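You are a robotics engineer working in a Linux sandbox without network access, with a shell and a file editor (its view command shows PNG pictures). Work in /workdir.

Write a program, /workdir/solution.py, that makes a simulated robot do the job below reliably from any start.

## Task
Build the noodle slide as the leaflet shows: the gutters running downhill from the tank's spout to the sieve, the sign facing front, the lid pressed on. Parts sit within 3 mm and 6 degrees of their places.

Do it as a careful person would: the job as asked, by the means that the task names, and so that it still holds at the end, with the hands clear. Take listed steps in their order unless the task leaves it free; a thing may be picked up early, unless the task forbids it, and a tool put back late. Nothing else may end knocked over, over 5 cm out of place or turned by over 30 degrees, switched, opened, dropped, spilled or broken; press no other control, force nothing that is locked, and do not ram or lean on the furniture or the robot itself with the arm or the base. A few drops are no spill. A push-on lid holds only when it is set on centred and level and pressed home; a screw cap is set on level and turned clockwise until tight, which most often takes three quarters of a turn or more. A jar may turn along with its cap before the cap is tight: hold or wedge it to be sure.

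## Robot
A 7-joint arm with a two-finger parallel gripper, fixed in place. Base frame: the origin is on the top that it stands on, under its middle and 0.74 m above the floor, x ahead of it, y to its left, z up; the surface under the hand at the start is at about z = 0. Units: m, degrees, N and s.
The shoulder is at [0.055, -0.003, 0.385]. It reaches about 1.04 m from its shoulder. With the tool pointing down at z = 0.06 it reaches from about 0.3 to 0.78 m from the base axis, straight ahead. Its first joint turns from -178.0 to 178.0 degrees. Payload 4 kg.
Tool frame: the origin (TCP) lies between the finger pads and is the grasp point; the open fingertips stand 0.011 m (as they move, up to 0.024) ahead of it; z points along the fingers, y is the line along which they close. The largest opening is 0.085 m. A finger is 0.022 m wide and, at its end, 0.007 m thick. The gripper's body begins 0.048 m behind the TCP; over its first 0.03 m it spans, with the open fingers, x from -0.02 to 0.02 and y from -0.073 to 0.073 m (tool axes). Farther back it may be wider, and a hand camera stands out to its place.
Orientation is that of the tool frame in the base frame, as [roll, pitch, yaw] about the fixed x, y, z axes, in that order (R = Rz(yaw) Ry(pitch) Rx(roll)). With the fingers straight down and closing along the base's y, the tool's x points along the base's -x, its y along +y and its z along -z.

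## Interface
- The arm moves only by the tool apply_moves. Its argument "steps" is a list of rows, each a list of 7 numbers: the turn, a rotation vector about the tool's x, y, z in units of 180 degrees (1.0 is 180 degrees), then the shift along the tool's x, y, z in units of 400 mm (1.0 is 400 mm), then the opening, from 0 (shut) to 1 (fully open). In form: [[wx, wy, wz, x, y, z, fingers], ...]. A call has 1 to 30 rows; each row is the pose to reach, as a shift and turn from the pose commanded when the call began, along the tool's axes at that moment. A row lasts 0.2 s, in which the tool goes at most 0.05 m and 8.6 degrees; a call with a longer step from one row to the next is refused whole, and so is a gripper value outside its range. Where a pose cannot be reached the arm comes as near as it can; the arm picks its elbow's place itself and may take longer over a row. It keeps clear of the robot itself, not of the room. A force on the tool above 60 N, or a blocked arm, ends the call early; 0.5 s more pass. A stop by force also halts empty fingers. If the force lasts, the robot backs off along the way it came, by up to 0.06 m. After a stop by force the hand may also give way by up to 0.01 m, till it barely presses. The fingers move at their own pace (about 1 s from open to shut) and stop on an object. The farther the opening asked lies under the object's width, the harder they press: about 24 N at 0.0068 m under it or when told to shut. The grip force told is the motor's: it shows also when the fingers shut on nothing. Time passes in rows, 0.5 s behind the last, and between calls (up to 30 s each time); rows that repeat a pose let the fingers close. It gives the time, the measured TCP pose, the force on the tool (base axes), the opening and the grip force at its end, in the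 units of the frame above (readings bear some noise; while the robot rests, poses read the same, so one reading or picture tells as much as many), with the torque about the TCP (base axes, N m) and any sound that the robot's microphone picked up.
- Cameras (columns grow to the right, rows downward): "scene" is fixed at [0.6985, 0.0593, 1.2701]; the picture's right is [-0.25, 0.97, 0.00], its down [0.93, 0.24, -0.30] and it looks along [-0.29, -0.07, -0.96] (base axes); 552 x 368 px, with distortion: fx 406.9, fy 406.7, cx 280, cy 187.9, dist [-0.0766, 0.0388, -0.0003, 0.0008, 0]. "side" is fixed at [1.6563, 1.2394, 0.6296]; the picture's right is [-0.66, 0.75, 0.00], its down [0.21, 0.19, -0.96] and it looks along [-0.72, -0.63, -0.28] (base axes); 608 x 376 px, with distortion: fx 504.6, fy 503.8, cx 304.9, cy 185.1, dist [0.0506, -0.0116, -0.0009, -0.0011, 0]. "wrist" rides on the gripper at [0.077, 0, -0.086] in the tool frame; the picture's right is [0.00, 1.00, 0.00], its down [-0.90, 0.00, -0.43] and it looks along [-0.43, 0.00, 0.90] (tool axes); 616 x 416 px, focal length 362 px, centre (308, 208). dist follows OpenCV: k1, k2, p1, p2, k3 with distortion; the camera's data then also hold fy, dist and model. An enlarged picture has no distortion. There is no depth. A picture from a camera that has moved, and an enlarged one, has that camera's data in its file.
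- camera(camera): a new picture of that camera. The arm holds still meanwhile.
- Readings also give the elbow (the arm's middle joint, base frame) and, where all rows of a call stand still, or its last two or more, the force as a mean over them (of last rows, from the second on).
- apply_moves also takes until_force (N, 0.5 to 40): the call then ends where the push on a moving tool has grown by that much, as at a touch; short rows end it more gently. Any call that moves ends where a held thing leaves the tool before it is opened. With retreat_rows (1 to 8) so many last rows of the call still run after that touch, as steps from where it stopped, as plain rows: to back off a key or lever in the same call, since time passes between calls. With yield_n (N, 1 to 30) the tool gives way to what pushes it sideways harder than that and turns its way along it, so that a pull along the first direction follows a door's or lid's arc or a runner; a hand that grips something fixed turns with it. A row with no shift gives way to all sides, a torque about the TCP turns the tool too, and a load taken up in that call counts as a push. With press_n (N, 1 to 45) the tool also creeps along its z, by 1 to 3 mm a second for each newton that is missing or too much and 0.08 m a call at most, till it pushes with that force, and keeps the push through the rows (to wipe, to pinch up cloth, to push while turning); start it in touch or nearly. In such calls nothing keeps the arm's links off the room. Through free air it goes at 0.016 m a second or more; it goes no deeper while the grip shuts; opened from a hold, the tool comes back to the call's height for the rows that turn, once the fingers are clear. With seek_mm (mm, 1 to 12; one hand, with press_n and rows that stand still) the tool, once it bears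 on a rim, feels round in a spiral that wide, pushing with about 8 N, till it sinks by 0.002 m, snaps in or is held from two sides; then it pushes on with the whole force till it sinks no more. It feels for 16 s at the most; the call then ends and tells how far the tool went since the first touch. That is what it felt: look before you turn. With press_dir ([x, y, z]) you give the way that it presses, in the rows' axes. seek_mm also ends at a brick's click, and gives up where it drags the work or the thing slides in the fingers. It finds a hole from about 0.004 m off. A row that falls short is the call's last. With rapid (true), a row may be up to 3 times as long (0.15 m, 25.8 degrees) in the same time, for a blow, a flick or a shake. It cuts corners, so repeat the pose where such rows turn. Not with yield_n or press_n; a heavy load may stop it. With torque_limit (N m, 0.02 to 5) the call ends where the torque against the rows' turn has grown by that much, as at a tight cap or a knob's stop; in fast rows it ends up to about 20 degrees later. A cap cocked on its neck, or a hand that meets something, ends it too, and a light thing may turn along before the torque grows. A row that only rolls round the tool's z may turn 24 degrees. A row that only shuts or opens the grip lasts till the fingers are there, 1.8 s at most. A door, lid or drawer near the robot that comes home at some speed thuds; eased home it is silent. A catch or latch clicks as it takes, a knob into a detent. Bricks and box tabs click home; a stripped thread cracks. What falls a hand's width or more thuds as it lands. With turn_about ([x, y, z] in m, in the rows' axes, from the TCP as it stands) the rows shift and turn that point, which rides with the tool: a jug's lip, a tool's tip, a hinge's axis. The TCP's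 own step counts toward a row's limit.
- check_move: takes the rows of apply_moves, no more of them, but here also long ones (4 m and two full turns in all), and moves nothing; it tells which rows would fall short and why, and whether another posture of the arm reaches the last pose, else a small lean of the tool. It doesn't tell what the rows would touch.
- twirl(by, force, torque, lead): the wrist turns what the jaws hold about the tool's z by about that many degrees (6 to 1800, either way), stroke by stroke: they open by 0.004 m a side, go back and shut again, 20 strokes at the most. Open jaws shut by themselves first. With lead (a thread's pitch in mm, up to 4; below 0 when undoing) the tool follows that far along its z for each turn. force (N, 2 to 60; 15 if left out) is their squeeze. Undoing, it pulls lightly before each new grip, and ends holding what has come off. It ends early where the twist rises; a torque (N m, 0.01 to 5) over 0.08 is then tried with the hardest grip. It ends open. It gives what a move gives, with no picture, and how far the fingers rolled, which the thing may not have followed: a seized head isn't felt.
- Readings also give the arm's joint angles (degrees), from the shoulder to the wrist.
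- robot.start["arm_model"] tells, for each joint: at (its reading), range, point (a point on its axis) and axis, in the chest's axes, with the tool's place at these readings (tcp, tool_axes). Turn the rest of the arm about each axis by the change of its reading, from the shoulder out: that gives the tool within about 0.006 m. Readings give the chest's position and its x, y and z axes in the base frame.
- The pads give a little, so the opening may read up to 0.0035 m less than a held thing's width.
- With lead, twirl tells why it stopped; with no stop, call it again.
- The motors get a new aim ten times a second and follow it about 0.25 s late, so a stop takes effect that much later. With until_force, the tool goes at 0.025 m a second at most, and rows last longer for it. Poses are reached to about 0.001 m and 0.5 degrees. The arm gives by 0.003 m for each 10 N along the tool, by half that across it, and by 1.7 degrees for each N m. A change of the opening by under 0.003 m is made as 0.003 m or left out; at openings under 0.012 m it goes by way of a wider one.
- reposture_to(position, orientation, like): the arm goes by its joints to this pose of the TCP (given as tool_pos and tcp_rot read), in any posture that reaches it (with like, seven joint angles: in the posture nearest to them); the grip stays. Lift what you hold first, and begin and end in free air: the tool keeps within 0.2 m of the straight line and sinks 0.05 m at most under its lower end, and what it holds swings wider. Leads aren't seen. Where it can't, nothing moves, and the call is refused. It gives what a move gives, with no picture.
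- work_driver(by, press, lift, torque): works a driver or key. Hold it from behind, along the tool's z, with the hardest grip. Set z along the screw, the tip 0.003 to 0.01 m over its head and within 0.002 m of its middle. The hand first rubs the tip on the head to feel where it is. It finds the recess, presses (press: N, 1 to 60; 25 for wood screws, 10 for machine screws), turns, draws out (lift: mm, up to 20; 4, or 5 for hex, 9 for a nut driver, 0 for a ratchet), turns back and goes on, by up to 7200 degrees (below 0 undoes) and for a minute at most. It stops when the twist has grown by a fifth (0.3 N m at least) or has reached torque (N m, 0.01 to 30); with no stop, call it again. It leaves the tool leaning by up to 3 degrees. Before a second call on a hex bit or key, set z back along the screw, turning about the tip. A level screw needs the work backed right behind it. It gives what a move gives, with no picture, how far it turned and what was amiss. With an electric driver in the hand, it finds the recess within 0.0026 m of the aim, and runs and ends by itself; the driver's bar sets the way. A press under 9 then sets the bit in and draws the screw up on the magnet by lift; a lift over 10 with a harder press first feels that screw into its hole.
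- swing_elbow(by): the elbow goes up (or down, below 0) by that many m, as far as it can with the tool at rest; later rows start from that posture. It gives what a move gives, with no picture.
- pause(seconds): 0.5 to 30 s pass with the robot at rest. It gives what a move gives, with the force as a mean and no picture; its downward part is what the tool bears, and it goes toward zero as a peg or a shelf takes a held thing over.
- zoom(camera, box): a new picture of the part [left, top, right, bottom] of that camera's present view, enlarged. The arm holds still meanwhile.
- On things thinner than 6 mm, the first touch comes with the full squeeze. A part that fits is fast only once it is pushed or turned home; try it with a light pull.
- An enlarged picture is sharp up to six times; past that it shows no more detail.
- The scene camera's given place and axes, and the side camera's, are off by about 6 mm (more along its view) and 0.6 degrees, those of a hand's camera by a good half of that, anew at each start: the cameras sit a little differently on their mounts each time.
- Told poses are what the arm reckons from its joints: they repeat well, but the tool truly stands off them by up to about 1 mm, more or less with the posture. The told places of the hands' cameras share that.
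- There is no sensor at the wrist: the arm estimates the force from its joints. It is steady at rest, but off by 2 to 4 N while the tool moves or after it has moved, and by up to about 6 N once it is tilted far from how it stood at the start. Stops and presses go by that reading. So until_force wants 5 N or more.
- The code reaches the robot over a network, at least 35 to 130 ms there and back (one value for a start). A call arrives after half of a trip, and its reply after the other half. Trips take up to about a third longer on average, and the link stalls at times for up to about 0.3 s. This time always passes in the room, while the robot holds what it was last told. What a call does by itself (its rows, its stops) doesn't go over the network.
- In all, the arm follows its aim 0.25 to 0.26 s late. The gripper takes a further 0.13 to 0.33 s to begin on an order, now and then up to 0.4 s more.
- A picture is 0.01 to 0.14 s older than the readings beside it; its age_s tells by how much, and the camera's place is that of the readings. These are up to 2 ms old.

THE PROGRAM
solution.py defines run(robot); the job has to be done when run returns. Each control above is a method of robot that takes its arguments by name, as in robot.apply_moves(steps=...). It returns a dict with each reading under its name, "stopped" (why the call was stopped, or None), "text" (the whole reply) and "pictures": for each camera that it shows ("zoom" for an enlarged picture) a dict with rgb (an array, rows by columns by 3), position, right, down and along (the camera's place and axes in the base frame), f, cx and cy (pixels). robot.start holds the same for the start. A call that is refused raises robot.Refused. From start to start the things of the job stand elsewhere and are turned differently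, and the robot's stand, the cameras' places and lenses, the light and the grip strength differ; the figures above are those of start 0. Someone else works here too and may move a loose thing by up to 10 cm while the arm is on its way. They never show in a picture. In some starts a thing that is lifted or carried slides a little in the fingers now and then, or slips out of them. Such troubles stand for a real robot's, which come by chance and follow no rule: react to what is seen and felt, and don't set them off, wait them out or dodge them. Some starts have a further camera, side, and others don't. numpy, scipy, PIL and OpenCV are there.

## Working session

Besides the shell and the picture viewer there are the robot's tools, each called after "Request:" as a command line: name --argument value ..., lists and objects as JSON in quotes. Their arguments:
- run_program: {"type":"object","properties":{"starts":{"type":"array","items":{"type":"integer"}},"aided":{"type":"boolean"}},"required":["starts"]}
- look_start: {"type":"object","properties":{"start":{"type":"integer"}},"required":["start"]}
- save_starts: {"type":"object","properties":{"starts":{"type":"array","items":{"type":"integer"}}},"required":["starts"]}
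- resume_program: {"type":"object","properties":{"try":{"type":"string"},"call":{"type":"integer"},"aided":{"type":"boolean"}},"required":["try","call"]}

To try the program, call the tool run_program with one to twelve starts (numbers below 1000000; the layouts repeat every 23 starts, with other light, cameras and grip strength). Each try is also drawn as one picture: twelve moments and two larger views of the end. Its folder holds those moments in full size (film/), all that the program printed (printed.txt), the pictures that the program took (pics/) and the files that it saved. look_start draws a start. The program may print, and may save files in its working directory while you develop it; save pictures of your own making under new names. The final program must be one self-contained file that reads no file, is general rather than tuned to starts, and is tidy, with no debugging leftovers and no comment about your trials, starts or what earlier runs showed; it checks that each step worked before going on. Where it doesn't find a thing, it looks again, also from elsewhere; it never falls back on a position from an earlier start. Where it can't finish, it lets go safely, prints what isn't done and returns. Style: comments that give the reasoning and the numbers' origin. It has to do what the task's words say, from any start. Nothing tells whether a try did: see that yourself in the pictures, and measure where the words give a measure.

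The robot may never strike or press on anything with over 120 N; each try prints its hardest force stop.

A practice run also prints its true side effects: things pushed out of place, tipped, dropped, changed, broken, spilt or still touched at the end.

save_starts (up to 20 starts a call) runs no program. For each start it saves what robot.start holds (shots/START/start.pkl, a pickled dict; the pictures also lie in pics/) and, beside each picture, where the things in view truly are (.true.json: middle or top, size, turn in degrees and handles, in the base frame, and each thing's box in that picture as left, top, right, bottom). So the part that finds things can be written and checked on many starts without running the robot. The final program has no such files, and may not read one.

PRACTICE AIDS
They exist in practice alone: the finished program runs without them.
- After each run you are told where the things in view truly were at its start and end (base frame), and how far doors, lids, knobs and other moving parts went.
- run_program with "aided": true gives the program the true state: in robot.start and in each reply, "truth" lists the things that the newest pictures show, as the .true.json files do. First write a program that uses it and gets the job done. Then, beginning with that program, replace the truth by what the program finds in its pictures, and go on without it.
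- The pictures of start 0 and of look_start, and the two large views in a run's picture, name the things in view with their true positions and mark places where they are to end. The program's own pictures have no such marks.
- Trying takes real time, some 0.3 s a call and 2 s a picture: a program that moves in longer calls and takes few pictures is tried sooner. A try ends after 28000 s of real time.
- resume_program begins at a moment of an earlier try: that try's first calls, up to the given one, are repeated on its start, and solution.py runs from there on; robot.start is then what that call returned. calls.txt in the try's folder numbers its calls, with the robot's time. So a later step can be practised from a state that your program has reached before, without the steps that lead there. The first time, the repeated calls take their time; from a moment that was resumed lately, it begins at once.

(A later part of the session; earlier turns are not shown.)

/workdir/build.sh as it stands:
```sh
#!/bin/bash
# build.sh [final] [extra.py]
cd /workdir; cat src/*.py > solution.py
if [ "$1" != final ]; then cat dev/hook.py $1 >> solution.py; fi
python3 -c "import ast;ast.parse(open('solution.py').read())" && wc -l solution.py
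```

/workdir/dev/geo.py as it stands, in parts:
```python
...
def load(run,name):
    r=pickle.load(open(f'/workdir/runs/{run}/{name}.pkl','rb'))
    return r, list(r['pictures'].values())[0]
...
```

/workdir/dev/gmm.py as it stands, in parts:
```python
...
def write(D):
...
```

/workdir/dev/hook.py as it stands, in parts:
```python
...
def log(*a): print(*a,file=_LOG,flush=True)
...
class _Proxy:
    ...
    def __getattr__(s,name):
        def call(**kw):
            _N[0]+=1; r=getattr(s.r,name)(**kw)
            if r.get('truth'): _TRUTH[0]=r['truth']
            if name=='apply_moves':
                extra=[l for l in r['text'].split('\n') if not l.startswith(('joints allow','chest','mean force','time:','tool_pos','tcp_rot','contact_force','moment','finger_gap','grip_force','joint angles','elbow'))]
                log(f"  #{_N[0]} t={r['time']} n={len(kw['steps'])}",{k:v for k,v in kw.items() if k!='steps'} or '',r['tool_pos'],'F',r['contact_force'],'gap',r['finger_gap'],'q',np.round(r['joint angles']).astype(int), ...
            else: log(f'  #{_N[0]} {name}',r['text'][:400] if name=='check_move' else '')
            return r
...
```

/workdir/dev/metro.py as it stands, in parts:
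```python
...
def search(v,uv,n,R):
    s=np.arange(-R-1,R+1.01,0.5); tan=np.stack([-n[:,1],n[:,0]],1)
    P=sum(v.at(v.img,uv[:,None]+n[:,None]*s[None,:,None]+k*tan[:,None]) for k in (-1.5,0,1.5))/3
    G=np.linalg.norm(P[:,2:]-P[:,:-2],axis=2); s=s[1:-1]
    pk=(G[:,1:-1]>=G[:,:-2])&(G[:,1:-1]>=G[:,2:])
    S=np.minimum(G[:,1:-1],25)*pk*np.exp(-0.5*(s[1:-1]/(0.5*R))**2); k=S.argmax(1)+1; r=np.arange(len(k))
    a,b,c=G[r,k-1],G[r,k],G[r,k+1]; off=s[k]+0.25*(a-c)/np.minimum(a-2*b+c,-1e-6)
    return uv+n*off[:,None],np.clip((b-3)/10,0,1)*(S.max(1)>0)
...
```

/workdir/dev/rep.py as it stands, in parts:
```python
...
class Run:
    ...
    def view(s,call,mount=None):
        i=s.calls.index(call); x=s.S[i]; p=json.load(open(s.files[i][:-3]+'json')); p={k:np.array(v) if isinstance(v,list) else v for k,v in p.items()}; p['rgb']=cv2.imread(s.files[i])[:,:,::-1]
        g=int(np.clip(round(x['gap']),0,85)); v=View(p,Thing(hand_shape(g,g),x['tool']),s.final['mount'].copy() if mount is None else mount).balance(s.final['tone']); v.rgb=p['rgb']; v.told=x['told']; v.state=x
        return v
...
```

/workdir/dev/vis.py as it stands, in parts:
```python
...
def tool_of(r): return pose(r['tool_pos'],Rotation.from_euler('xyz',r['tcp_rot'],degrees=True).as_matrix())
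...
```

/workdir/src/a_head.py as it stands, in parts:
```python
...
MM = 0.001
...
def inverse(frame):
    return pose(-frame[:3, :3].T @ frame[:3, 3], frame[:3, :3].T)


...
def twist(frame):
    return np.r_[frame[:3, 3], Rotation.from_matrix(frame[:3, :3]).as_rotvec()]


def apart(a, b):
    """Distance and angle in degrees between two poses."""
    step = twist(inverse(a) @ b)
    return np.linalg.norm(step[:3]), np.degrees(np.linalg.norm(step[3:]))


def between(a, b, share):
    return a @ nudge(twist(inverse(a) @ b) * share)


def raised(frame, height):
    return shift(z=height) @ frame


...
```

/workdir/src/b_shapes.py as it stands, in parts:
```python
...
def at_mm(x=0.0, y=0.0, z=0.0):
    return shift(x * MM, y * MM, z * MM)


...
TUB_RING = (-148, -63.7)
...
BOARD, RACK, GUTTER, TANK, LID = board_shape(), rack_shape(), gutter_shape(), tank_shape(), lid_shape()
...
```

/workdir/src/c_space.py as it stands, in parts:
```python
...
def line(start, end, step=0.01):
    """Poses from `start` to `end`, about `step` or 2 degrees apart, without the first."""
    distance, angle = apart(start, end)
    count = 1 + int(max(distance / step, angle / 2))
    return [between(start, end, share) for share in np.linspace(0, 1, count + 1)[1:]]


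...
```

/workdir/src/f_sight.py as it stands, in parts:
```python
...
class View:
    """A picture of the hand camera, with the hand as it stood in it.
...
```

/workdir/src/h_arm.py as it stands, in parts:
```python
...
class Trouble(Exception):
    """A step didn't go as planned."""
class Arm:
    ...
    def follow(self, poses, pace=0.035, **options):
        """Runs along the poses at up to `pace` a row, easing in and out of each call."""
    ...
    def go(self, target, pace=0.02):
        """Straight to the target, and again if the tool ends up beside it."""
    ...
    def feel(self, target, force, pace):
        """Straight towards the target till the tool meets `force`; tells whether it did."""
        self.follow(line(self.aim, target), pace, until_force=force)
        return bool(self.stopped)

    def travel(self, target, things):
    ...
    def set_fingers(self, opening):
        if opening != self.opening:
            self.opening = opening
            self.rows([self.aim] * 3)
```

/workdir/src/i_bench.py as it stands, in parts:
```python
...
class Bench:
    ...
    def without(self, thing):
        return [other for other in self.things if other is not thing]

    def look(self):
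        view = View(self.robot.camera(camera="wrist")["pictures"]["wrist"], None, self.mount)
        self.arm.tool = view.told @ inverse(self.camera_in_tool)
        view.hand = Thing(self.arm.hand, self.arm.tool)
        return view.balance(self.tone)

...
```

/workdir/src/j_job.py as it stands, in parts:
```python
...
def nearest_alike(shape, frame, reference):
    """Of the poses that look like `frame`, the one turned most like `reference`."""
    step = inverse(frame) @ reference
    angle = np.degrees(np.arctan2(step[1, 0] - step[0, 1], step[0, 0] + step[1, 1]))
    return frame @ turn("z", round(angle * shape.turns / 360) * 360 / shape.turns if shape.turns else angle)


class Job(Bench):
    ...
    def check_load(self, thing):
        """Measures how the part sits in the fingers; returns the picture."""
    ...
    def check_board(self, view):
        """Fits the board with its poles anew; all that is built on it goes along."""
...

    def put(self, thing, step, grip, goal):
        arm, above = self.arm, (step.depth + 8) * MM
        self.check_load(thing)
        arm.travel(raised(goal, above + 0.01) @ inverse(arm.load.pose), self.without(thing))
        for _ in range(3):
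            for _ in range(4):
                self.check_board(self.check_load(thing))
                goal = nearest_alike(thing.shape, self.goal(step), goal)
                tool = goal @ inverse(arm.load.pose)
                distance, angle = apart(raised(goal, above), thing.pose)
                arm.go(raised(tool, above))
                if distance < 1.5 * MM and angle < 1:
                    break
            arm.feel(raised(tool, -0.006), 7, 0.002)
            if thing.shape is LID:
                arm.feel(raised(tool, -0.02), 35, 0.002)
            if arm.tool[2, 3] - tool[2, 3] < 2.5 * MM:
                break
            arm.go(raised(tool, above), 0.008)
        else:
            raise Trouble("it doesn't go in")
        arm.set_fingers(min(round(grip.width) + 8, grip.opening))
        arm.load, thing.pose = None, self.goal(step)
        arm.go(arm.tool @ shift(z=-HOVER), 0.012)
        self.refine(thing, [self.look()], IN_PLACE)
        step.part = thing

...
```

```bash
cd /workdir/dev && export OMP_NUM_THREADS=1 OPENBLAS_NUM_THREADS=1 && sed -n '/^SURVEY/,/^Traceback/p' ../runs/013_start1/log.txt | grep -v '^  #.*apply\|^   at' | grep -v '^  #[0-9]* t=' | cut -c1-150 | grep -v camera; python3 rep.py a 013
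```

```text
SURVEY mount [-0.7 -2.5 -1.4 | -0.2 0.2 0.1] tone [-0.1604  0.0127  4.9769] area [-0.135 -0.71   0.595  0.64 ] board [363.2 -31.5 0.1 | -0.2 -0.0 91.3
STEP cup in its ring cpu 19
 PICK cup [516.7 309.4 0.3 | -0.0 -0.1 13.4] opening 67 polar [34.15  0.55  0.04 -0.05 -0.07 -5.8 ]
   refine cup q=0.58 [-1.2 0.1 0.1 | -0.0 0.1 -1.1]  TRUE-err [1.5 0.4 0.4] yaw 0.0 tilt 0
   feel False left [-0.1 -0.0 -0.2 | 0.0 0.0 0.1]
   refine cup q=0.78 [0.5 0.5 0.1 | 0.0 -0.1 0.7]  TRUE-err [2.  1.  0.6] yaw 0.0 tilt 0
 PUT cup polar [-6.83  0.3   0.07 -0.07 -0.12 -6.84]
   refine cup q=0.75 [-2.9 -1.9 0.5 | 0.0 0.3 0.9]  TRUE-err [1.4 0.6 0.7] yaw 0.0 tilt 0
   refine cup q=0.36 [-0.3 -0.0 -0.1 | -0.1 -0.3 -0.8]  TRUE-err [ 1.6 -0.   0.8] yaw 0.0 tilt 1
   board [-0.1 -0.1 -0.1 | 0.0 -0.1 -0.0] agree 0.88 310
   refine cup q=0.29 [0.1 0.0 0.1 | 0.0 -0.1 -0.3]  TRUE-err [2.2 0.2 0.6] yaw 0.0 tilt 0
   board [-0.2 0.1 -0.0 | 0.0 -0.0 0.0] agree 0.86 270
   refine cup q=0.26 [-0.0 0.0 -0.0 | 0.1 -0.0 -0.4]  TRUE-err [2.3 0.2 0.6] yaw 0.0 tilt 0
   board [0.1 -0.0 0.0 | -0.0 -0.0 -0.0] agree 0.85 270
   refine cup q=0.34 [0.0 0.0 0.0 | 0.0 0.0 -0.6]  TRUE-err [2.3 0.2 0.6] yaw 0.0 tilt 0
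   board [-0.0 -0.0 -0.1 | -0.0 -0.0 0.0] agree 0.86 271
   feel True left [-1.2 -0.1 8.6 | 0.0 0.3 0.1]
   refine cup q=0.27 [-0.2 0.0 0.1 | 0.1 0.5 -0.2]  TRUE-err [2.4 0.5 0.8] yaw 0.0 tilt 0
   board [0.2 0.1 0.1 | 0.0 -0.0 0.0] agree 0.85 271
   refine cup q=0.35 [-0.1 -0.0 -0.1 | -0.0 0.1 -0.4]  TRUE-err [2.2 0.2 0.4] yaw 0.0 tilt 0
   board [-0.3 -0.3 -0.1 | -0.0 -0.0 -0.0] agree 0.86 263
   refine cup q=0.32 [0.1 -0.0 0.1 | 0.0 -0.1 -0.0]  TRUE-err [2.3 0.2 0.5] yaw 0.0 tilt 0
   board [0.0 -0.0 -0.0 | -0.0 -0.0 -0.0] agree 0.86 263
   refine cup q=0.32 [-0.0 0.0 -0.0 | 0.0 0.0 0.0]  TRUE-err [2.2 0.2 0.5] yaw 0.0 tilt 0
   board [-0.0 0.0 -0.0 | -0.0 -0.0 0.0] agree 0.85 264
   feel True left [-1.3 0.2 7.0 | 0.0 0.1 0.1]
   refine cup q=0.29 [2.0 0.2 0.7 | 0.2 -0.0 0.5]  TRUE-err [2.4 0.4 0.6] yaw 0.0 tilt 0
STEP cup in its ring cpu 22
 PICK cup [152.7 155.1 0.1 | -0.0 0.1 4.1] opening 67 polar [ 36.66   0.28   0.04  12.92  20.31 -32.54]
   refine cup q=0.75 [0.7 0.3 0.2 | -0.0 -0.0 -0.2]  TRUE-err [2.4 0.5 0.3] yaw 0.0 tilt 0
   feel False left [-0.0 -0.1 -0.2 | 0.2 -0.0 -0.0]
   refine cup q=0.79 [-0.0 -0.1 -0.0 | 0.0 -0.1 -0.3]  TRUE-err [2.3 0.4 0.2] yaw 0.0 tilt 0
 PUT cup polar [12.06  0.43  0.06 -1.91 23.68  4.21]
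   refine cup q=0.66 [-3.8 -0.3 1.2 | 0.1 0.3 -0.8]  TRUE-err [ 2.2 -0.2  0.3] yaw 0.0 tilt 0
   refine cup q=0.20 [-0.0 -0.1 -0.1 | -0.0 -0.1 -0.2]  TRUE-err [ 2.4  0.8 -0.2] yaw 0.0 tilt 0
   board [0.5 0.2 -0.2 | 0.0 0.2 0.0] agree 0.81 213
   refine cup q=0.12 [-0.0 0.0 -0.0 | 0.0 0.0 0.0]  TRUE-err [ 2.3  0.9 -0.4] yaw 0.0 tilt 0
   board [-0.5 0.0 -0.2 | 0.0 0.1 -0.0] agree 0.80 204
   refine cup q=0.14 [-0.0 0.0 -0.0 | 0.0 0.0 0.0]  TRUE-err [ 2.4  1.  -0.2] yaw 0.0 tilt 0
   board [-0.0 0.0 -0.0 | -0.0 0.0 -0.0] agree 0.76 205
   refine cup q=0.11 [-0.0 -0.0 -0.0 | -0.0 0.0 -0.1]  TRUE-err [1.8 0.9 0.2] yaw 0.0 tilt 0
   board [0.2 0.0 -0.0 | 0.0 0.0 0.0] agree 0.78 204
   feel True left [0.2 0.6 12.7 | 0.1 -0.1 0.1]
   refine cup q=0.12 [0.0 0.0 0.0 | 0.1 -0.1 0.0]  TRUE-err [2.7 0.  0.4] yaw 0.0 tilt 0
   board [-0.1 -0.0 -0.0 | 0.0 0.0 -0.0] agree 0.77 202
   refine cup q=0.16 [0.0 0.0 0.0 | -0.0 -0.0 -0.1]  TRUE-err [2.7 0.  0.2] yaw 0.0 tilt 0
   board [0.0 -0.0 -0.1 | 0.0 0.0 -0.0] agree 0.75 203
   refine cup q=0.08 [-0.0 -0.0 -0.0 | 0.0 0.0 -0.0]  TRUE-err [2.3 0.1 0.4] yaw 0.0 tilt 0
   board [0.1 -0.0 0.2 | -0.0 0.0 0.1] agree 0.79 203
   refine cup q=0.15 [0.0 0.0 0.0 | 0.0 -0.0 -0.0]  TRUE-err [2.2 0.1 0.4] yaw 0.0 tilt 0
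   board [-0.1 -0.0 -0.0 | -0.0 0.0 -0.0] agree 0.76 204
   feel True left [-1.0 -0.0 8.0 | -0.1 0.4 -0.1]
   refine cup q=0.18 [2.3 0.5 0.7 | 0.0 -0.2 -0.2]  TRUE-err [1.9 0.8 0.2] yaw 0.0 tilt 0
STEP tub in its ring cpu 26
 PICK tub [267.0 560.2 0.2 | 0.0 -0.1 2.6] opening 19 polar [64.74  0.59  0.04 -0.08 -0.08 -2.1 ]
   refine tub q=0.37 [-0.3 0.1 0.2 | -0.0 0.1 -0.1]  TRUE-err [0.7 0.3 0.3] yaw 0.0 tilt 0
   feel False left [0.5 0.3 0.0 | 0.1 0.1 -0.1]
   refine tub q=0.25 [0.2 -0.0 0.1 | -0.0 0.0 -0.5]  TRUE-err [0.8 0.3 0.4] yaw 0.0 tilt 0
 PUT tub polar [-32.95   0.41   0.07  -0.07   0.04   4.26]
   refine tub q=0.39 [0.1 -1.7 0.0 | 0.0 0.3 1.4]  TRUE-err [ 1.3  0.4 -0.2] yaw 0.0 tilt 0
   refine tub q=0.54 [-0.1 -0.1 0.0 | -0.1 0.1 0.1]  TRUE-err [1.5 0.6 0.5] yaw 0.0 tilt 0
   board [-0.5 0.5 0.6 | -0.1 -0.1 0.1] agree 0.75 209
   refine tub q=0.51 [0.0 -0.0 0.0 | -0.0 0.0 -0.1]  TRUE-err [ 1.6  0.3 -0.2] yaw 0.0 tilt 0
   board [0.0 -0.2 -0.4 | -0.1 -0.0 -0.0] agree 0.75 212
   refine tub q=0.54 [0.0 -0.0 0.0 | -0.0 -0.0 -0.2]  TRUE-err [1.5 0.3 0.6] yaw 0.0 tilt 0
   board [0.0 -0.0 -0.0 | -0.0 -0.0 0.0] agree 0.72 210
   refine tub q=0.53 [-0.0 0.0 -0.0 | 0.0 0.0 -0.2]  TRUE-err [1.6 0.4 0.6] yaw 0.0 tilt 0
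   board [0.1 0.0 0.0 | -0.0 -0.0 0.0] agree 0.77 214
   feel True left [-0.3 -0.1 10.5 | 0.0 -0.4 -0.2]
   refine tub q=0.50 [0.4 -0.1 0.2 | -0.3 -1.2 -0.8]  TRUE-err [2.  0.5 0.3] yaw 0.0 tilt 1
   board [0.1 -0.1 -0.2 | -0.0 -0.0 -0.0] agree 0.70 218
   refine tub q=0.50 [-0.1 -0.1 -0.0 | -0.1 0.1 -0.7]  TRUE-err [1.9 0.8 0.3] yaw 0.0 tilt 1
   board [-0.2 0.1 -0.1 | 0.0 -0.0 -0.0] agree 0.71 222
   refine tub q=0.51 [0.1 -0.0 -0.0 | -0.1 -0.0 -0.8]  TRUE-err [1.1 0.7 0.4] yaw 0.0 tilt 1
   board [0.1 -0.1 0.1 | -0.0 -0.0 0.0] agree 0.69 212
   refine tub q=0.53 [0.1 -0.0 -0.0 | 0.0 -0.1 -1.0]  TRUE-err [1.1 0.7 0.3] yaw 0.0 tilt 1
   board [0.1 -0.0 -0.0 | 0.0 -0.0 -0.0] agree 0.71 213
   feel True left [-0.3 -0.2 10.0 | 0.1 -0.3 -0.2]
   refine tub q=0.49 [0.3 -0.0 0.2 | -0.3 -1.0 -0.7]  TRUE-err [ 2.1  0.7 -0.2] yaw 0.0 tilt 1
   board [0.1 -0.1 0.0 | 0.0 -0.0 0.0] agree 0.70 217
   refine tub q=0.50 [-0.0 -0.1 -0.0 | -0.1 0.1 -0.5]  TRUE-err [ 1.9  0.5 -0.1] yaw 0.0 tilt 1
   board [0.1 0.0 0.0 | 0.0 -0.0 -0.0] agree 0.71 214
   refine tub q=0.50 [0.0 -0.0 -0.1 | -0.1 0.0 -0.6]  TRUE-err [ 1.8  0.7 -0.2] yaw 0.0 tilt 1
   board [-0.0 0.2 0.1 | 0.0 -0.0 0.0] agree 0.70 214
   refine tub q=0.48 [0.0 0.0 -0.0 | 0.0 -0.0 -0.1]  TRUE-err [1.8 0.8 0.3] yaw 0.0 tilt 1
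   board [-0.0 0.0 -0.2 | 0.0 -0.0 0.0] agree 0.69 219
   feel True left [0.2 -0.6 10.3 | 0.0 -0.3 0.4]
!! TROUBLE in put it doesn't go in
Traceback (most recent call last):
[4, 7, 10, 13, 16, 19, 23, 26, 30, 34, 37, 40, 45, 47, 49, 51, 57, 59, 61, 63, 68, 73, 76, 79, 84, 86, 88, 90, 94, 96, 100, 102, 107, 111, 114, 117, 124, 126, 128, 130, 135, 138, 141, 143, 147, 149, 152, 154]
```

```bash
cd /workdir/dev && export OMP_NUM_THREADS=1 OPENBLAS_NUM_THREADS=1 && grep -E '^  #(4[6-9]|5[0-9]|6[0-7]|15[3-8]) t' ../runs/013_start1/log.txt | cut -c1-250; python3 rep.py a 013 51 90 114 154
```

```text
  #46 t=95.8 n=4  [0.3636, -0.0372, 0.0782] F [-0.3, -1.8, -0.3] gap 0.0481 q [ -7  41   0 134   0   5  -7]  
  #48 t=97.5 n=4  [0.3627, -0.037, 0.0782] F [-0.4, -1.8, -0.9] gap 0.0481 q [ -7  41   0 134   0   5  -7]  
  #50 t=99.3 n=4  [0.3627, -0.037, 0.0782] F [-0.4, -1.7, -0.9] gap 0.0481 q [ -7  41   0 134   0   5  -7]  
  #52 t=101.0 n=4  [0.3627, -0.037, 0.0782] F [-0.5, -1.7, -1.0] gap 0.0481 q [ -7  41   0 134   0   5  -7]  
  #53 t=103.5 n=13 {'until_force': 7} [0.362, -0.0368, 0.0668] F [-3.1, -0.8, -1.0] gap 0.0481 q [ -6  44   0 134  -1   3  -7] stopped in row 10: the force on the tool changed by as much as was asked; the commanded pose now lies on the row's line, as
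  #54 t=104.9 n=4  [0.3649, -0.0368, 0.079] F [-1.5, -1.3, -0.4] gap 0.0481 q [ -6  41   0 134  -1   5  -7]  
  #55 t=106.3 n=4  [0.3645, -0.0368, 0.0788] F [-1.6, -1.2, -0.4] gap 0.0481 q [ -6  41   0 134  -1   5  -7]  
  #56 t=107.7 n=4  [0.3634, -0.0367, 0.078] F [-0.4, -0.9, -0.7] gap 0.0481 q [ -6  41   0 134  -1   5  -7]  
  #58 t=109.4 n=4  [0.3634, -0.0367, 0.0778] F [-1.1, -1.0, -1.0] gap 0.0481 q [ -7  41   0 134  -1   4  -7]  
  #60 t=111.1 n=4  [0.3635, -0.0367, 0.0778] F [-1.1, -0.8, -0.9] gap 0.0481 q [ -7  41   0 134  -1   4  -7]  
  #62 t=112.8 n=4  [0.3635, -0.0367, 0.0778] F [-1.2, -1.1, -0.9] gap 0.0481 q [ -7  41   0 134  -1   4  -7]  
  #64 t=114.6 n=4  [0.3625, -0.0366, 0.0788] F [-1.1, -1.0, -0.7] gap 0.0481 q [ -7  41   0 134  -1   4  -7]  
  #65 t=117.3 n=13 {'until_force': 7} [0.3617, -0.0367, 0.0651] F [-3.3, -0.6, 1.3] gap 0.0481 q [ -7  44   0 134  -1   1  -7] stopped in row 11: the force on the tool changed by as much as was asked; the commanded pose now lies on the row's line, as
  #66 t=118.9 n=3  [0.3631, -0.0369, 0.0651] F [-1.2, -0.2, -0.3] gap 0.0573 q [ -7  44   0 134  -1   2  -7]  
  #67 t=121.3 n=9  [0.3626, -0.0366, 0.1403] F [-0.5, -0.7, -0.5] gap 0.0573 q [ -6  30   1 133   0  17  -7]  
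  #153 t=235.2 n=4  [0.4069, -0.2241, 0.0799] F [-1.4, -0.1, -0.5] gap 0.006 q [-31  46   2 112  -3  25   7]  
  #155 t=236.9 n=4  [0.407, -0.224, 0.0799] F [-1.5, 0.0, -0.5] gap 0.006 q [-31  46   2 111  -3  25   7]  
  #156 t=238.3 n=4  [0.408, -0.2242, 0.0804] F [-2.6, -0.6, -0.4] gap 0.006 q [-31  46   2 112  -3  24   7]  
  #157 t=240.9 n=13 {'until_force': 7} [0.4078, -0.2247, 0.0704] F [-1.2, -0.5, 0.4] gap 0.006 q [-32  47   2 112  -3  23   8] stopped in row 10: the force on the tool changed by as much as was asked; the commanded pose now lies on the row's line, as
  #158 t=242.2 n=4  [0.4072, -0.2238, 0.0803] F [-1.9, -0.3, -0.8] gap 0.006 q [-31  46   2 112  -3  25   7]  
```

View /workdir/view/a.png

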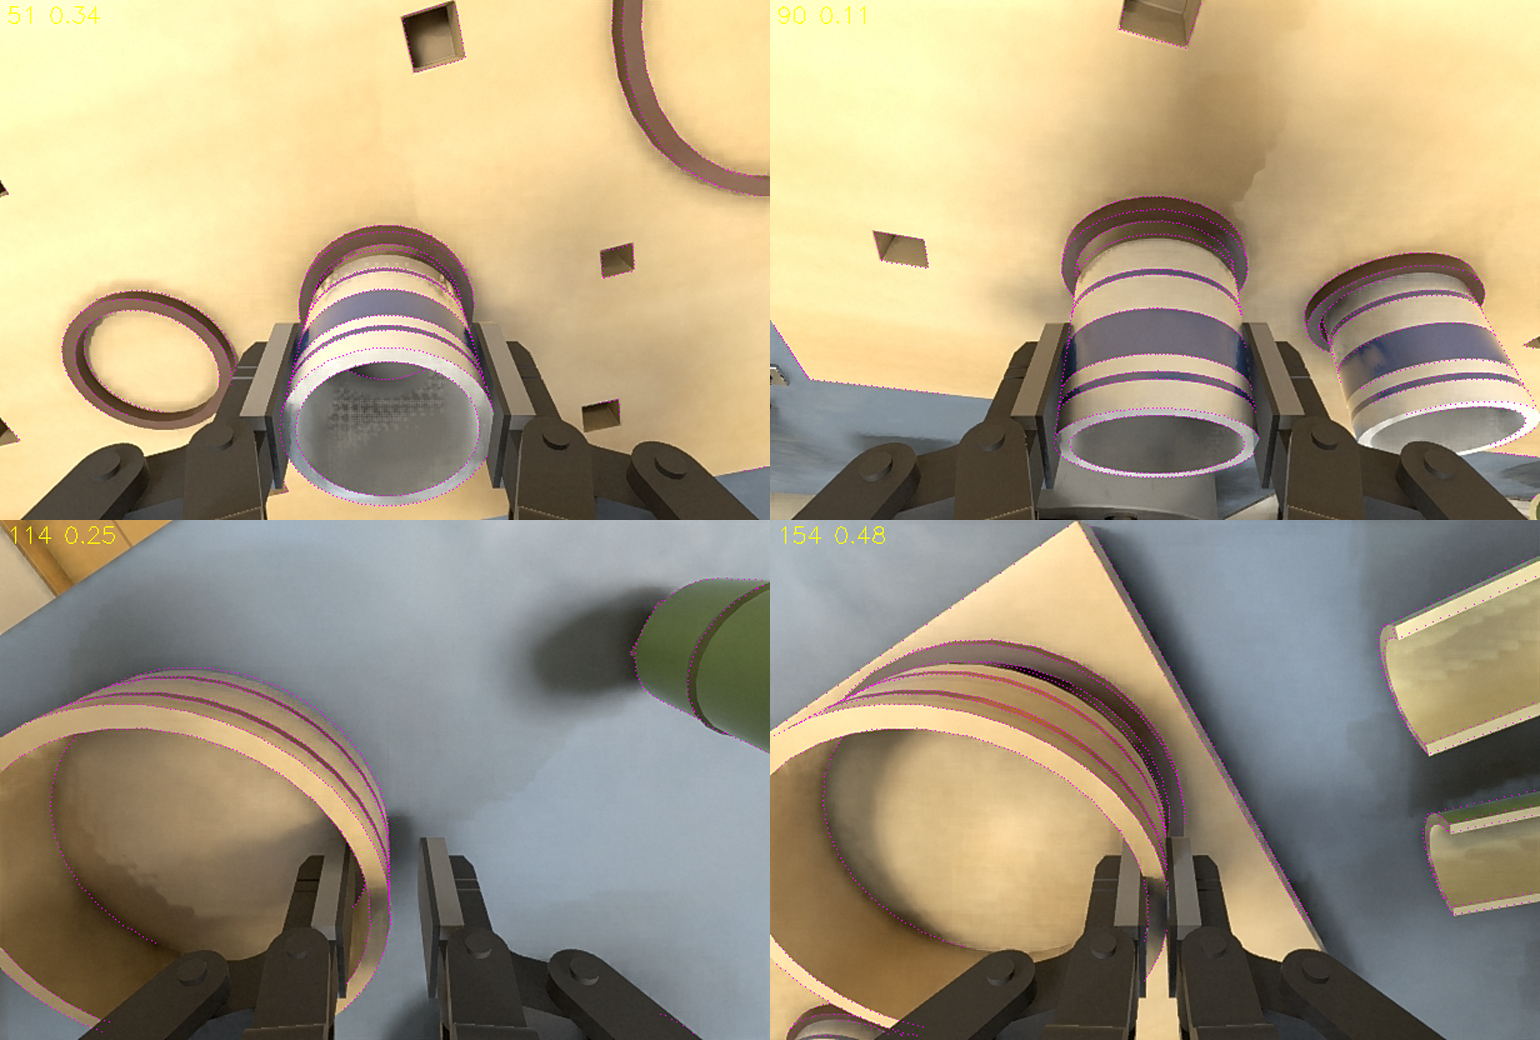

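```bash
cd /workdir/dev && export OMP_NUM_THREADS=1 OPENBLAS_NUM_THREADS=1 && grep -E '^  #(157) t' ../runs/013_start1/log.txt | cut -c100-900; grep -E '^  #(12[3-9]|13[0-4]) t' ../runs/013_start1/log.txt | cut -c1-130; python3 - <<'E'
from rep import *
r=Run('013')
for c in (124,130,135,143,154):
    x=r.S[r.calls.index(c)]; b=[p for n,p in x['after']['things'] if n=='board'][0]; t=x['fits'][0][2]
    d=inverse(b@at_mm(*TUB_RING,26))@t; print(c,d[:3,3]*1e3,np.degrees(d[:2,2]),t[:3,3],b[:3,3])
v=r.view(154); cv2.imwrite('../view/a.png',cv2.resize(v.rgb[60:300,100:400,::-1],None,fx=4,fy=4,interpolation=cv2.INTER_CUBIC))
E
```

```text
32  47   2 112  -3  23   8] stopped in row 10: the force on the tool changed by as much as was asked; the commanded pose now lies on the row's line, as far along as the tool got stopped in row 10: the force on the tool changed by as much as was asked; the commanded pose now lies on the row's line, as far along as the tool got
  #123 t=203.5 n=4  [0.4075, -0.2243, 0.0904] F [-0.5, -0.8, 0.8] gap 0.006 q [-32  44   2 114  -3  23   8]  
  #125 t=205.2 n=4  [0.4075, -0.2231, 0.0812] F [-1.3, -1.5, 0.6] gap 0.006 q [-32  45   1 114  -3  21   8]  
  #127 t=206.9 n=4  [0.4073, -0.2244, 0.0808] F [-1.6, -0.9, 0.2] gap 0.006 q [-32  45   1 114  -3  21   8]  
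  #129 t=208.6 n=4  [0.4077, -0.2233, 0.0805] F [-2.0, -0.5, 0.2] gap 0.006 q [-32  45   1 114  -3  21   8]  
  #131 t=210.2 n=4  [0.4077, -0.2232, 0.0804] F [-2.2, -0.9, -0.3] gap 0.006 q [-31  45   2 114  -3  20   7]  
  #132 t=212.7 n=12 {'until_force': 7} [0.4066, -0.2238, 0.0711] F [-0.9, -0.4, 0.2] gap 0.006 q [-32  46   1 114  -3  19   8] sto
  #133 t=214.1 n=4  [0.4073, -0.2239, 0.0801] F [-1.6, -0.9, -0.7] gap 0.006 q [-31  45   2 114  -3  21   7]  
  #134 t=215.4 n=4  [0.4065, -0.2239, 0.0807] F [-1.9, -1.0, -0.1] gap 0.006 q [-32  45   2 114  -3  21   7]  
124 [-1.0451 -3.6954 24.0626] [-0.064   0.0697] [ 0.4335 -0.1785  0.0505] [ 0.3626 -0.0311  0.0002]
130 [-0.1355 -3.8713 14.1993] [-0.121   0.4182] [ 0.4337 -0.1777  0.0406] [ 0.3627 -0.0314 -0.0003]
135 [-1.1593 -3.5071 13.9764] [0.5521 1.2323] [ 0.4335 -0.1788  0.0403] [ 0.3628 -0.0314 -0.0005]
143 [-0.9041 -3.4698 13.032 ] [0.325  0.3557] [ 0.4333 -0.1785  0.0393] [ 0.3628 -0.0314 -0.0006]
154 [-0.7994 -2.8864 13.141 ] [ 0.1677 -0.0875] [ 0.4328 -0.1784  0.0393] [ 0.3629 -0.0313 -0.0007]
```

View /workdir/view/a.png

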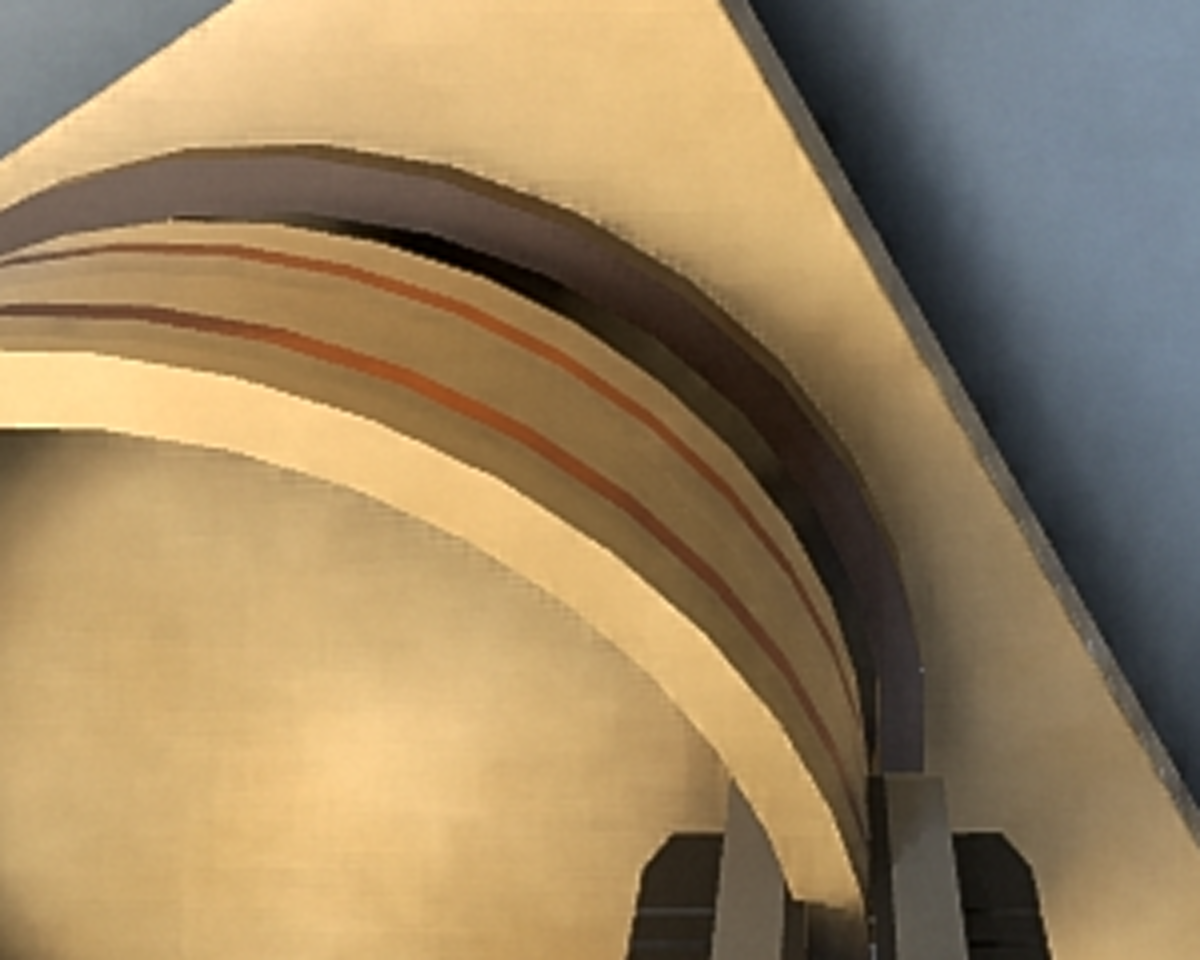

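```bash
cd /workdir/dev && export OMP_NUM_THREADS=1 OPENBLAS_NUM_THREADS=1 && python3 - <<'E'
from rep import *
import re
r=Run('013'); L=open(r.dir+'/log.txt').read()
for c in (4,10,19,23,26,30,34,51,90,111,124,154):
    x=r.S[r.calls.index(c)]; m=re.search(r'#%d t=.*?(\[.*?\])'%(c-1),L); print(c,(x['tool'][:3,3]-eval(m.group(1)))*1e3, x['tool'][:3,3])
print(open(r.files[-1][:-3]+'json').read()); print(open(r.dir+'/pics/000_wrist.json').read())
E
```

```text
4 [1.8147 1.9128 0.4633] [0.1417 0.4553 0.5201]
10 [1.931  2.1411 0.2199] [0.3778 0.139  0.4399]
19 [ 2.1214 -1.2007  0.7501] [ 0.3489 -0.3752  0.511 ]
23 [ 3.3885  0.5933 -0.3164] [ 0.3789 -0.0313  0.1098]
26 [ 1.3636 -1.7859 -0.0362] [ 0.3629 -0.0447  0.1105]
30 [ 1.2075  1.9706 -0.3258] [ 0.3651 -0.0186  0.1111]
34 [ 2.7056  1.0548 -0.103 ] [0.5186 0.3101 0.1139]
51 [ 3.3775 -0.0087 -0.3789] [ 0.3661 -0.037   0.0778]
90 [ 3.3455  0.9171 -1.2741] [0.368  0.0562 0.0756]
111 [ 2.2735  2.0237 -0.0528] [0.3159 0.5382 0.1154]
124 [ 3.2182 -0.3981  0.1864] [ 0.4107 -0.2247  0.0906]
154 [ 3.4974 -0.5052 -0.4955] [ 0.4104 -0.2246  0.0794]
{"position": [0.4788, -0.2613, 0.1623], "right": [-0.4755, -0.8797, 0.007], "down": [-0.7802, 0.4254, 0.4587], "along": [-0.4066, 0.2126, -0.8885], "f": 361.9, "cx": 308.0, "cy": 208.0, "age_s": 0.045}
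{"position": [0.4127, 0.1643, 0.4276], "right": [-0.0025, 1.0, -0.0006], "down": [0.9014, 0.0025, 0.4329], "along": [0.4329, 0.0006, -0.9014], "f": 361.9, "cx": 308.0, "cy": 208.0, "age_s": 0.028}
```

```bash
cd /workdir/dev && export OMP_NUM_THREADS=1 OPENBLAS_NUM_THREADS=1 && python3 - <<'E'
from rep import *
for n in (0,1,2,3):
    st=pickle.load(open(f'/workdir/shots/{n}/start.pkl','rb')); T=tool_of(st); c=inverse(T)@View(st['pictures']['wrist'],None,None).told
    print(n,st['tool_pos'],st['tcp_rot'],twist(c))
for k in ('s0','s3'):
    r=pickle.load(open(f'/workdir/runs/010_start4/{k}.pkl','rb')); print([x for x in r.keys()]); 
    if 'tool_pos' in r: print(twist(inverse(tool_of(r))@View(r['pictures']['wrist'],None,None).told))
print(r['text'])
E
head -5 ../runs/013_start1/log.txt | cut -c1-200; sed -n 1,8p ../runs/013_start1/calls.txt | cut -c1-200
```

```text
0 [0.2927, -0.4548, 0.3166] [-180.0, 0.0, 180.0] [ 0.0766 -0.001  -0.0854 -0.35   -0.3499  1.5431]
1 [0.4879, 0.1641, 0.3425] [180.0, 0.0, -179.9] [ 0.0752  0.0003 -0.0851 -0.3508 -0.3514  1.5413]
2 [0.3437, -0.4209, 0.2949] [180.0, 0.0, -180.0] [ 0.0769  0.0013 -0.0852 -0.3483 -0.3485  1.5406]
3 [0.2647, -0.3758, 0.3635] [-180.0, 0.0, -179.9] [ 0.076  -0.0005 -0.085  -0.3479 -0.348   1.5432]
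['stopped', 'text', 'taken', 'pictures']
['stopped', 'text', 'taken', 'pictures']
taken
  #1 t=1.8 n=6  [0.4877, 0.1639, 0.4507] F [-2.3, -0.2, 0.0] gap 0.0851 q [ -7  26 -46  72  18  89 144]  
   at [-0.2 -0.2 0.7 | 0.0 -0.1 -0.0]
  #2 t=6.4 n=20  [0.1397, 0.4531, 0.5204] F [-0.7, -0.4, -0.4] gap 0.0851 q [ 55  12 -35  76  12  80 -19]  
  #3 t=7.8 n=4  [0.1399, 0.4534, 0.5196] F [-0.1, -0.4, -0.3] gap 0.0851 q [ 54  12 -35  77  11  79 -19]  
   at [0.0 0.0 -0.4 | 0.3 0.1 0.2]
1 1.8 s apply_moves
2 6.4 s apply_moves
3 7.8 s apply_moves
4 7.8 s camera
5 10.6 s apply_moves
6 12.0 s apply_moves
7 12.1 s camera
8 14.7 s apply_moves
```

```bash
cd /workdir && cat > dev/ed.py <<'E'
def sub(f,a,b,n=1):
    f='/workdir/'+f; s=open(f).read(); assert a in s,(f,a[:60]); open(f,'w').write(s.replace(a,b,n))
def cut(f,a,b,new):
    """replace from the start of a up to (not including) b"""
    f='/workdir/'+f; s=open(f).read(); i=s.index(a); j=s.index(b,i+1) if b else len(s); open(f,'w').write(s[:i]+new+s[j:])
E
cd dev && python3 - <<'E'
from ed import *
sub('src/i_bench.py','''        self.arm.tool = view.told @ inverse(self.camera_in_tool)
''','''        # The told place of the camera has an offset of its own; the tool's reading hasn't.
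        view.told = self.arm.tool @ self.camera_in_tool
''')
sub('src/h_arm.py','''        self.follow(line(self.aim, target), pace, until_force=force)
        return bool(self.stopped)''','''        start = self.aim
        self.follow(line(start, target), pace, until_force=force)
        if self.stopped:  # the aim then stays on the line, as far along as the tool got
            way = (target - start)[:3, 3]
            self.aim = between(start, target, (self.tool - start)[:3, 3] @ way / (way @ way))
        return bool(self.stopped)''')
cut('src/j_job.py','    def put(','        arm.set_fingers(min(','''    def put(self, thing, step, grip, goal):
        arm, above = self.arm, (step.depth + 6) * MM
        self.check_load(thing)
        arm.travel(raised(goal, above + 0.012) @ inverse(arm.load.pose), self.without(thing))
        for _ in range(3):
            for _ in range(3):
                self.check_board(self.check_load(thing))
                goal = nearest_alike(thing.shape, self.goal(step), goal)
                tool = goal @ inverse(arm.load.pose)
                distance, angle = apart(raised(goal, above), thing.pose)
                arm.go(raised(tool, above))
                if distance < 2 * MM and angle < 1:
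                    break
            arm.feel(raised(tool, -0.006), 8, 0.002)
            if thing.shape is LID:
                arm.feel(raised(tool, -0.02), 35, 0.002)
            if arm.tool[2, 3] - tool[2, 3] < 2.5 * MM:
                break
            arm.go(raised(tool, above), 0.008)
        else:
            raise Trouble("it doesn't go in")
''')
sub('dev/hook.py',"r['stopped'] or '',' '.join(extra)[:300])","(r['stopped'] or '')[:40],' '.join(x for x in extra if x!=r['stopped'])[:300])")
E
cd .. && ./build.sh
```

```text
1369 solution.py
```

Request:
run_program --starts '[1]' --aided true

```text
start 1: the program ran to its end; ended at 740 s after 415 calls; force stops 0; side effects: none; picture: runs/014_start1/film.png
truly, at the start (base frame, m): slide board middle [0.361, -0.032, 0.016], turned 91.0 degrees; one ring bamboo pole middle [0.408, 0.557, 0.038], turned 135.0 degrees; two ring bamboo pole middle [0.027, 0.411, 0.058], turned -106.0 degrees; three ring bamboo pole middle [0.2, 0.33, 0.085], turned 90.0 degrees; four ring bamboo pole middle [0.14, 0.39, 0.105], turned 90.0 degrees; five ring bamboo pole middle [0.14, 0.27, 0.125], turned 90.0 degrees; six ring bamboo pole middle [0.14, 0.33, 0.145], turned 90.0 degrees; bamboo gutter middle [0.496, -0.366, 0.024], turned -109.0 degrees; bamboo gutter middle [0.407, -0.398, 0.024], turned 89.0 degrees; bamboo gutter middle [0.32, -0.393, 0.024], turned 80.0 degrees; bamboo gutter middle [0.24, -0.433, 0.024], turned 90.0 degrees; bamboo gutter middle [0.148, -0.414, 0.024], turned -110.0 degrees; wooden tub middle [0.266, 0.56, 0.018], turned 85.0 degrees; noodle sieve middle [0.325, 0.408, 0.018], turned 62.0 degrees; dipping cup middle [0.151, 0.155, 0.024], turned -163.0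 degrees; dipping cup middle [0.514, 0.309, 0.024], turned -145.0 degrees
truly, at the end (base frame, m): slide board middle [0.361, -0.032, 0.016], turned 91.0 degrees; one ring bamboo pole middle [0.438, -0.07, 0.049], turned 1.0 degrees; two ring bamboo pole middle [0.434, 0.075, 0.069], turned -179.0 degrees; three ring bamboo pole middle [0.34, 0.133, 0.089], turned 91.0 degrees; four ring bamboo pole middle [0.282, 0.036, 0.109], turned 2.0 degrees; five ring bamboo pole middle [0.285, -0.109, 0.129], turned 1.0 degrees; six ring bamboo pole middle [0.288, -0.22, 0.149], turned 2.0 degrees; bamboo gutter middle [0.339, 0.133, 0.175], turned 1.0 degrees; bamboo gutter middle [0.286, -0.109, 0.255], turned 91.0 degrees; bamboo gutter middle [0.434, 0.076, 0.135], turned -88.0 degrees; bamboo gutter middle [0.283, 0.036, 0.215], turned 92.0 degrees; bamboo gutter middle [0.438, -0.069, 0.095], turned -89.0 degrees; wooden tub middle [0.428, -0.178, 0.044], turned -3.0 degrees; noodle sieve middle [0.428, -0.179, 0.058], turned -14.0 degrees; dipping cup middle [0.356, 0.053, 0.05], turned -149.0 degrees; dipping cup middle [0.359, -0.037, 0.05], turned 173.0 degrees
trouble 415 do it keeps moving
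EXC 415 Trouble('it keeps moving')
calls 415 cpu 54
```

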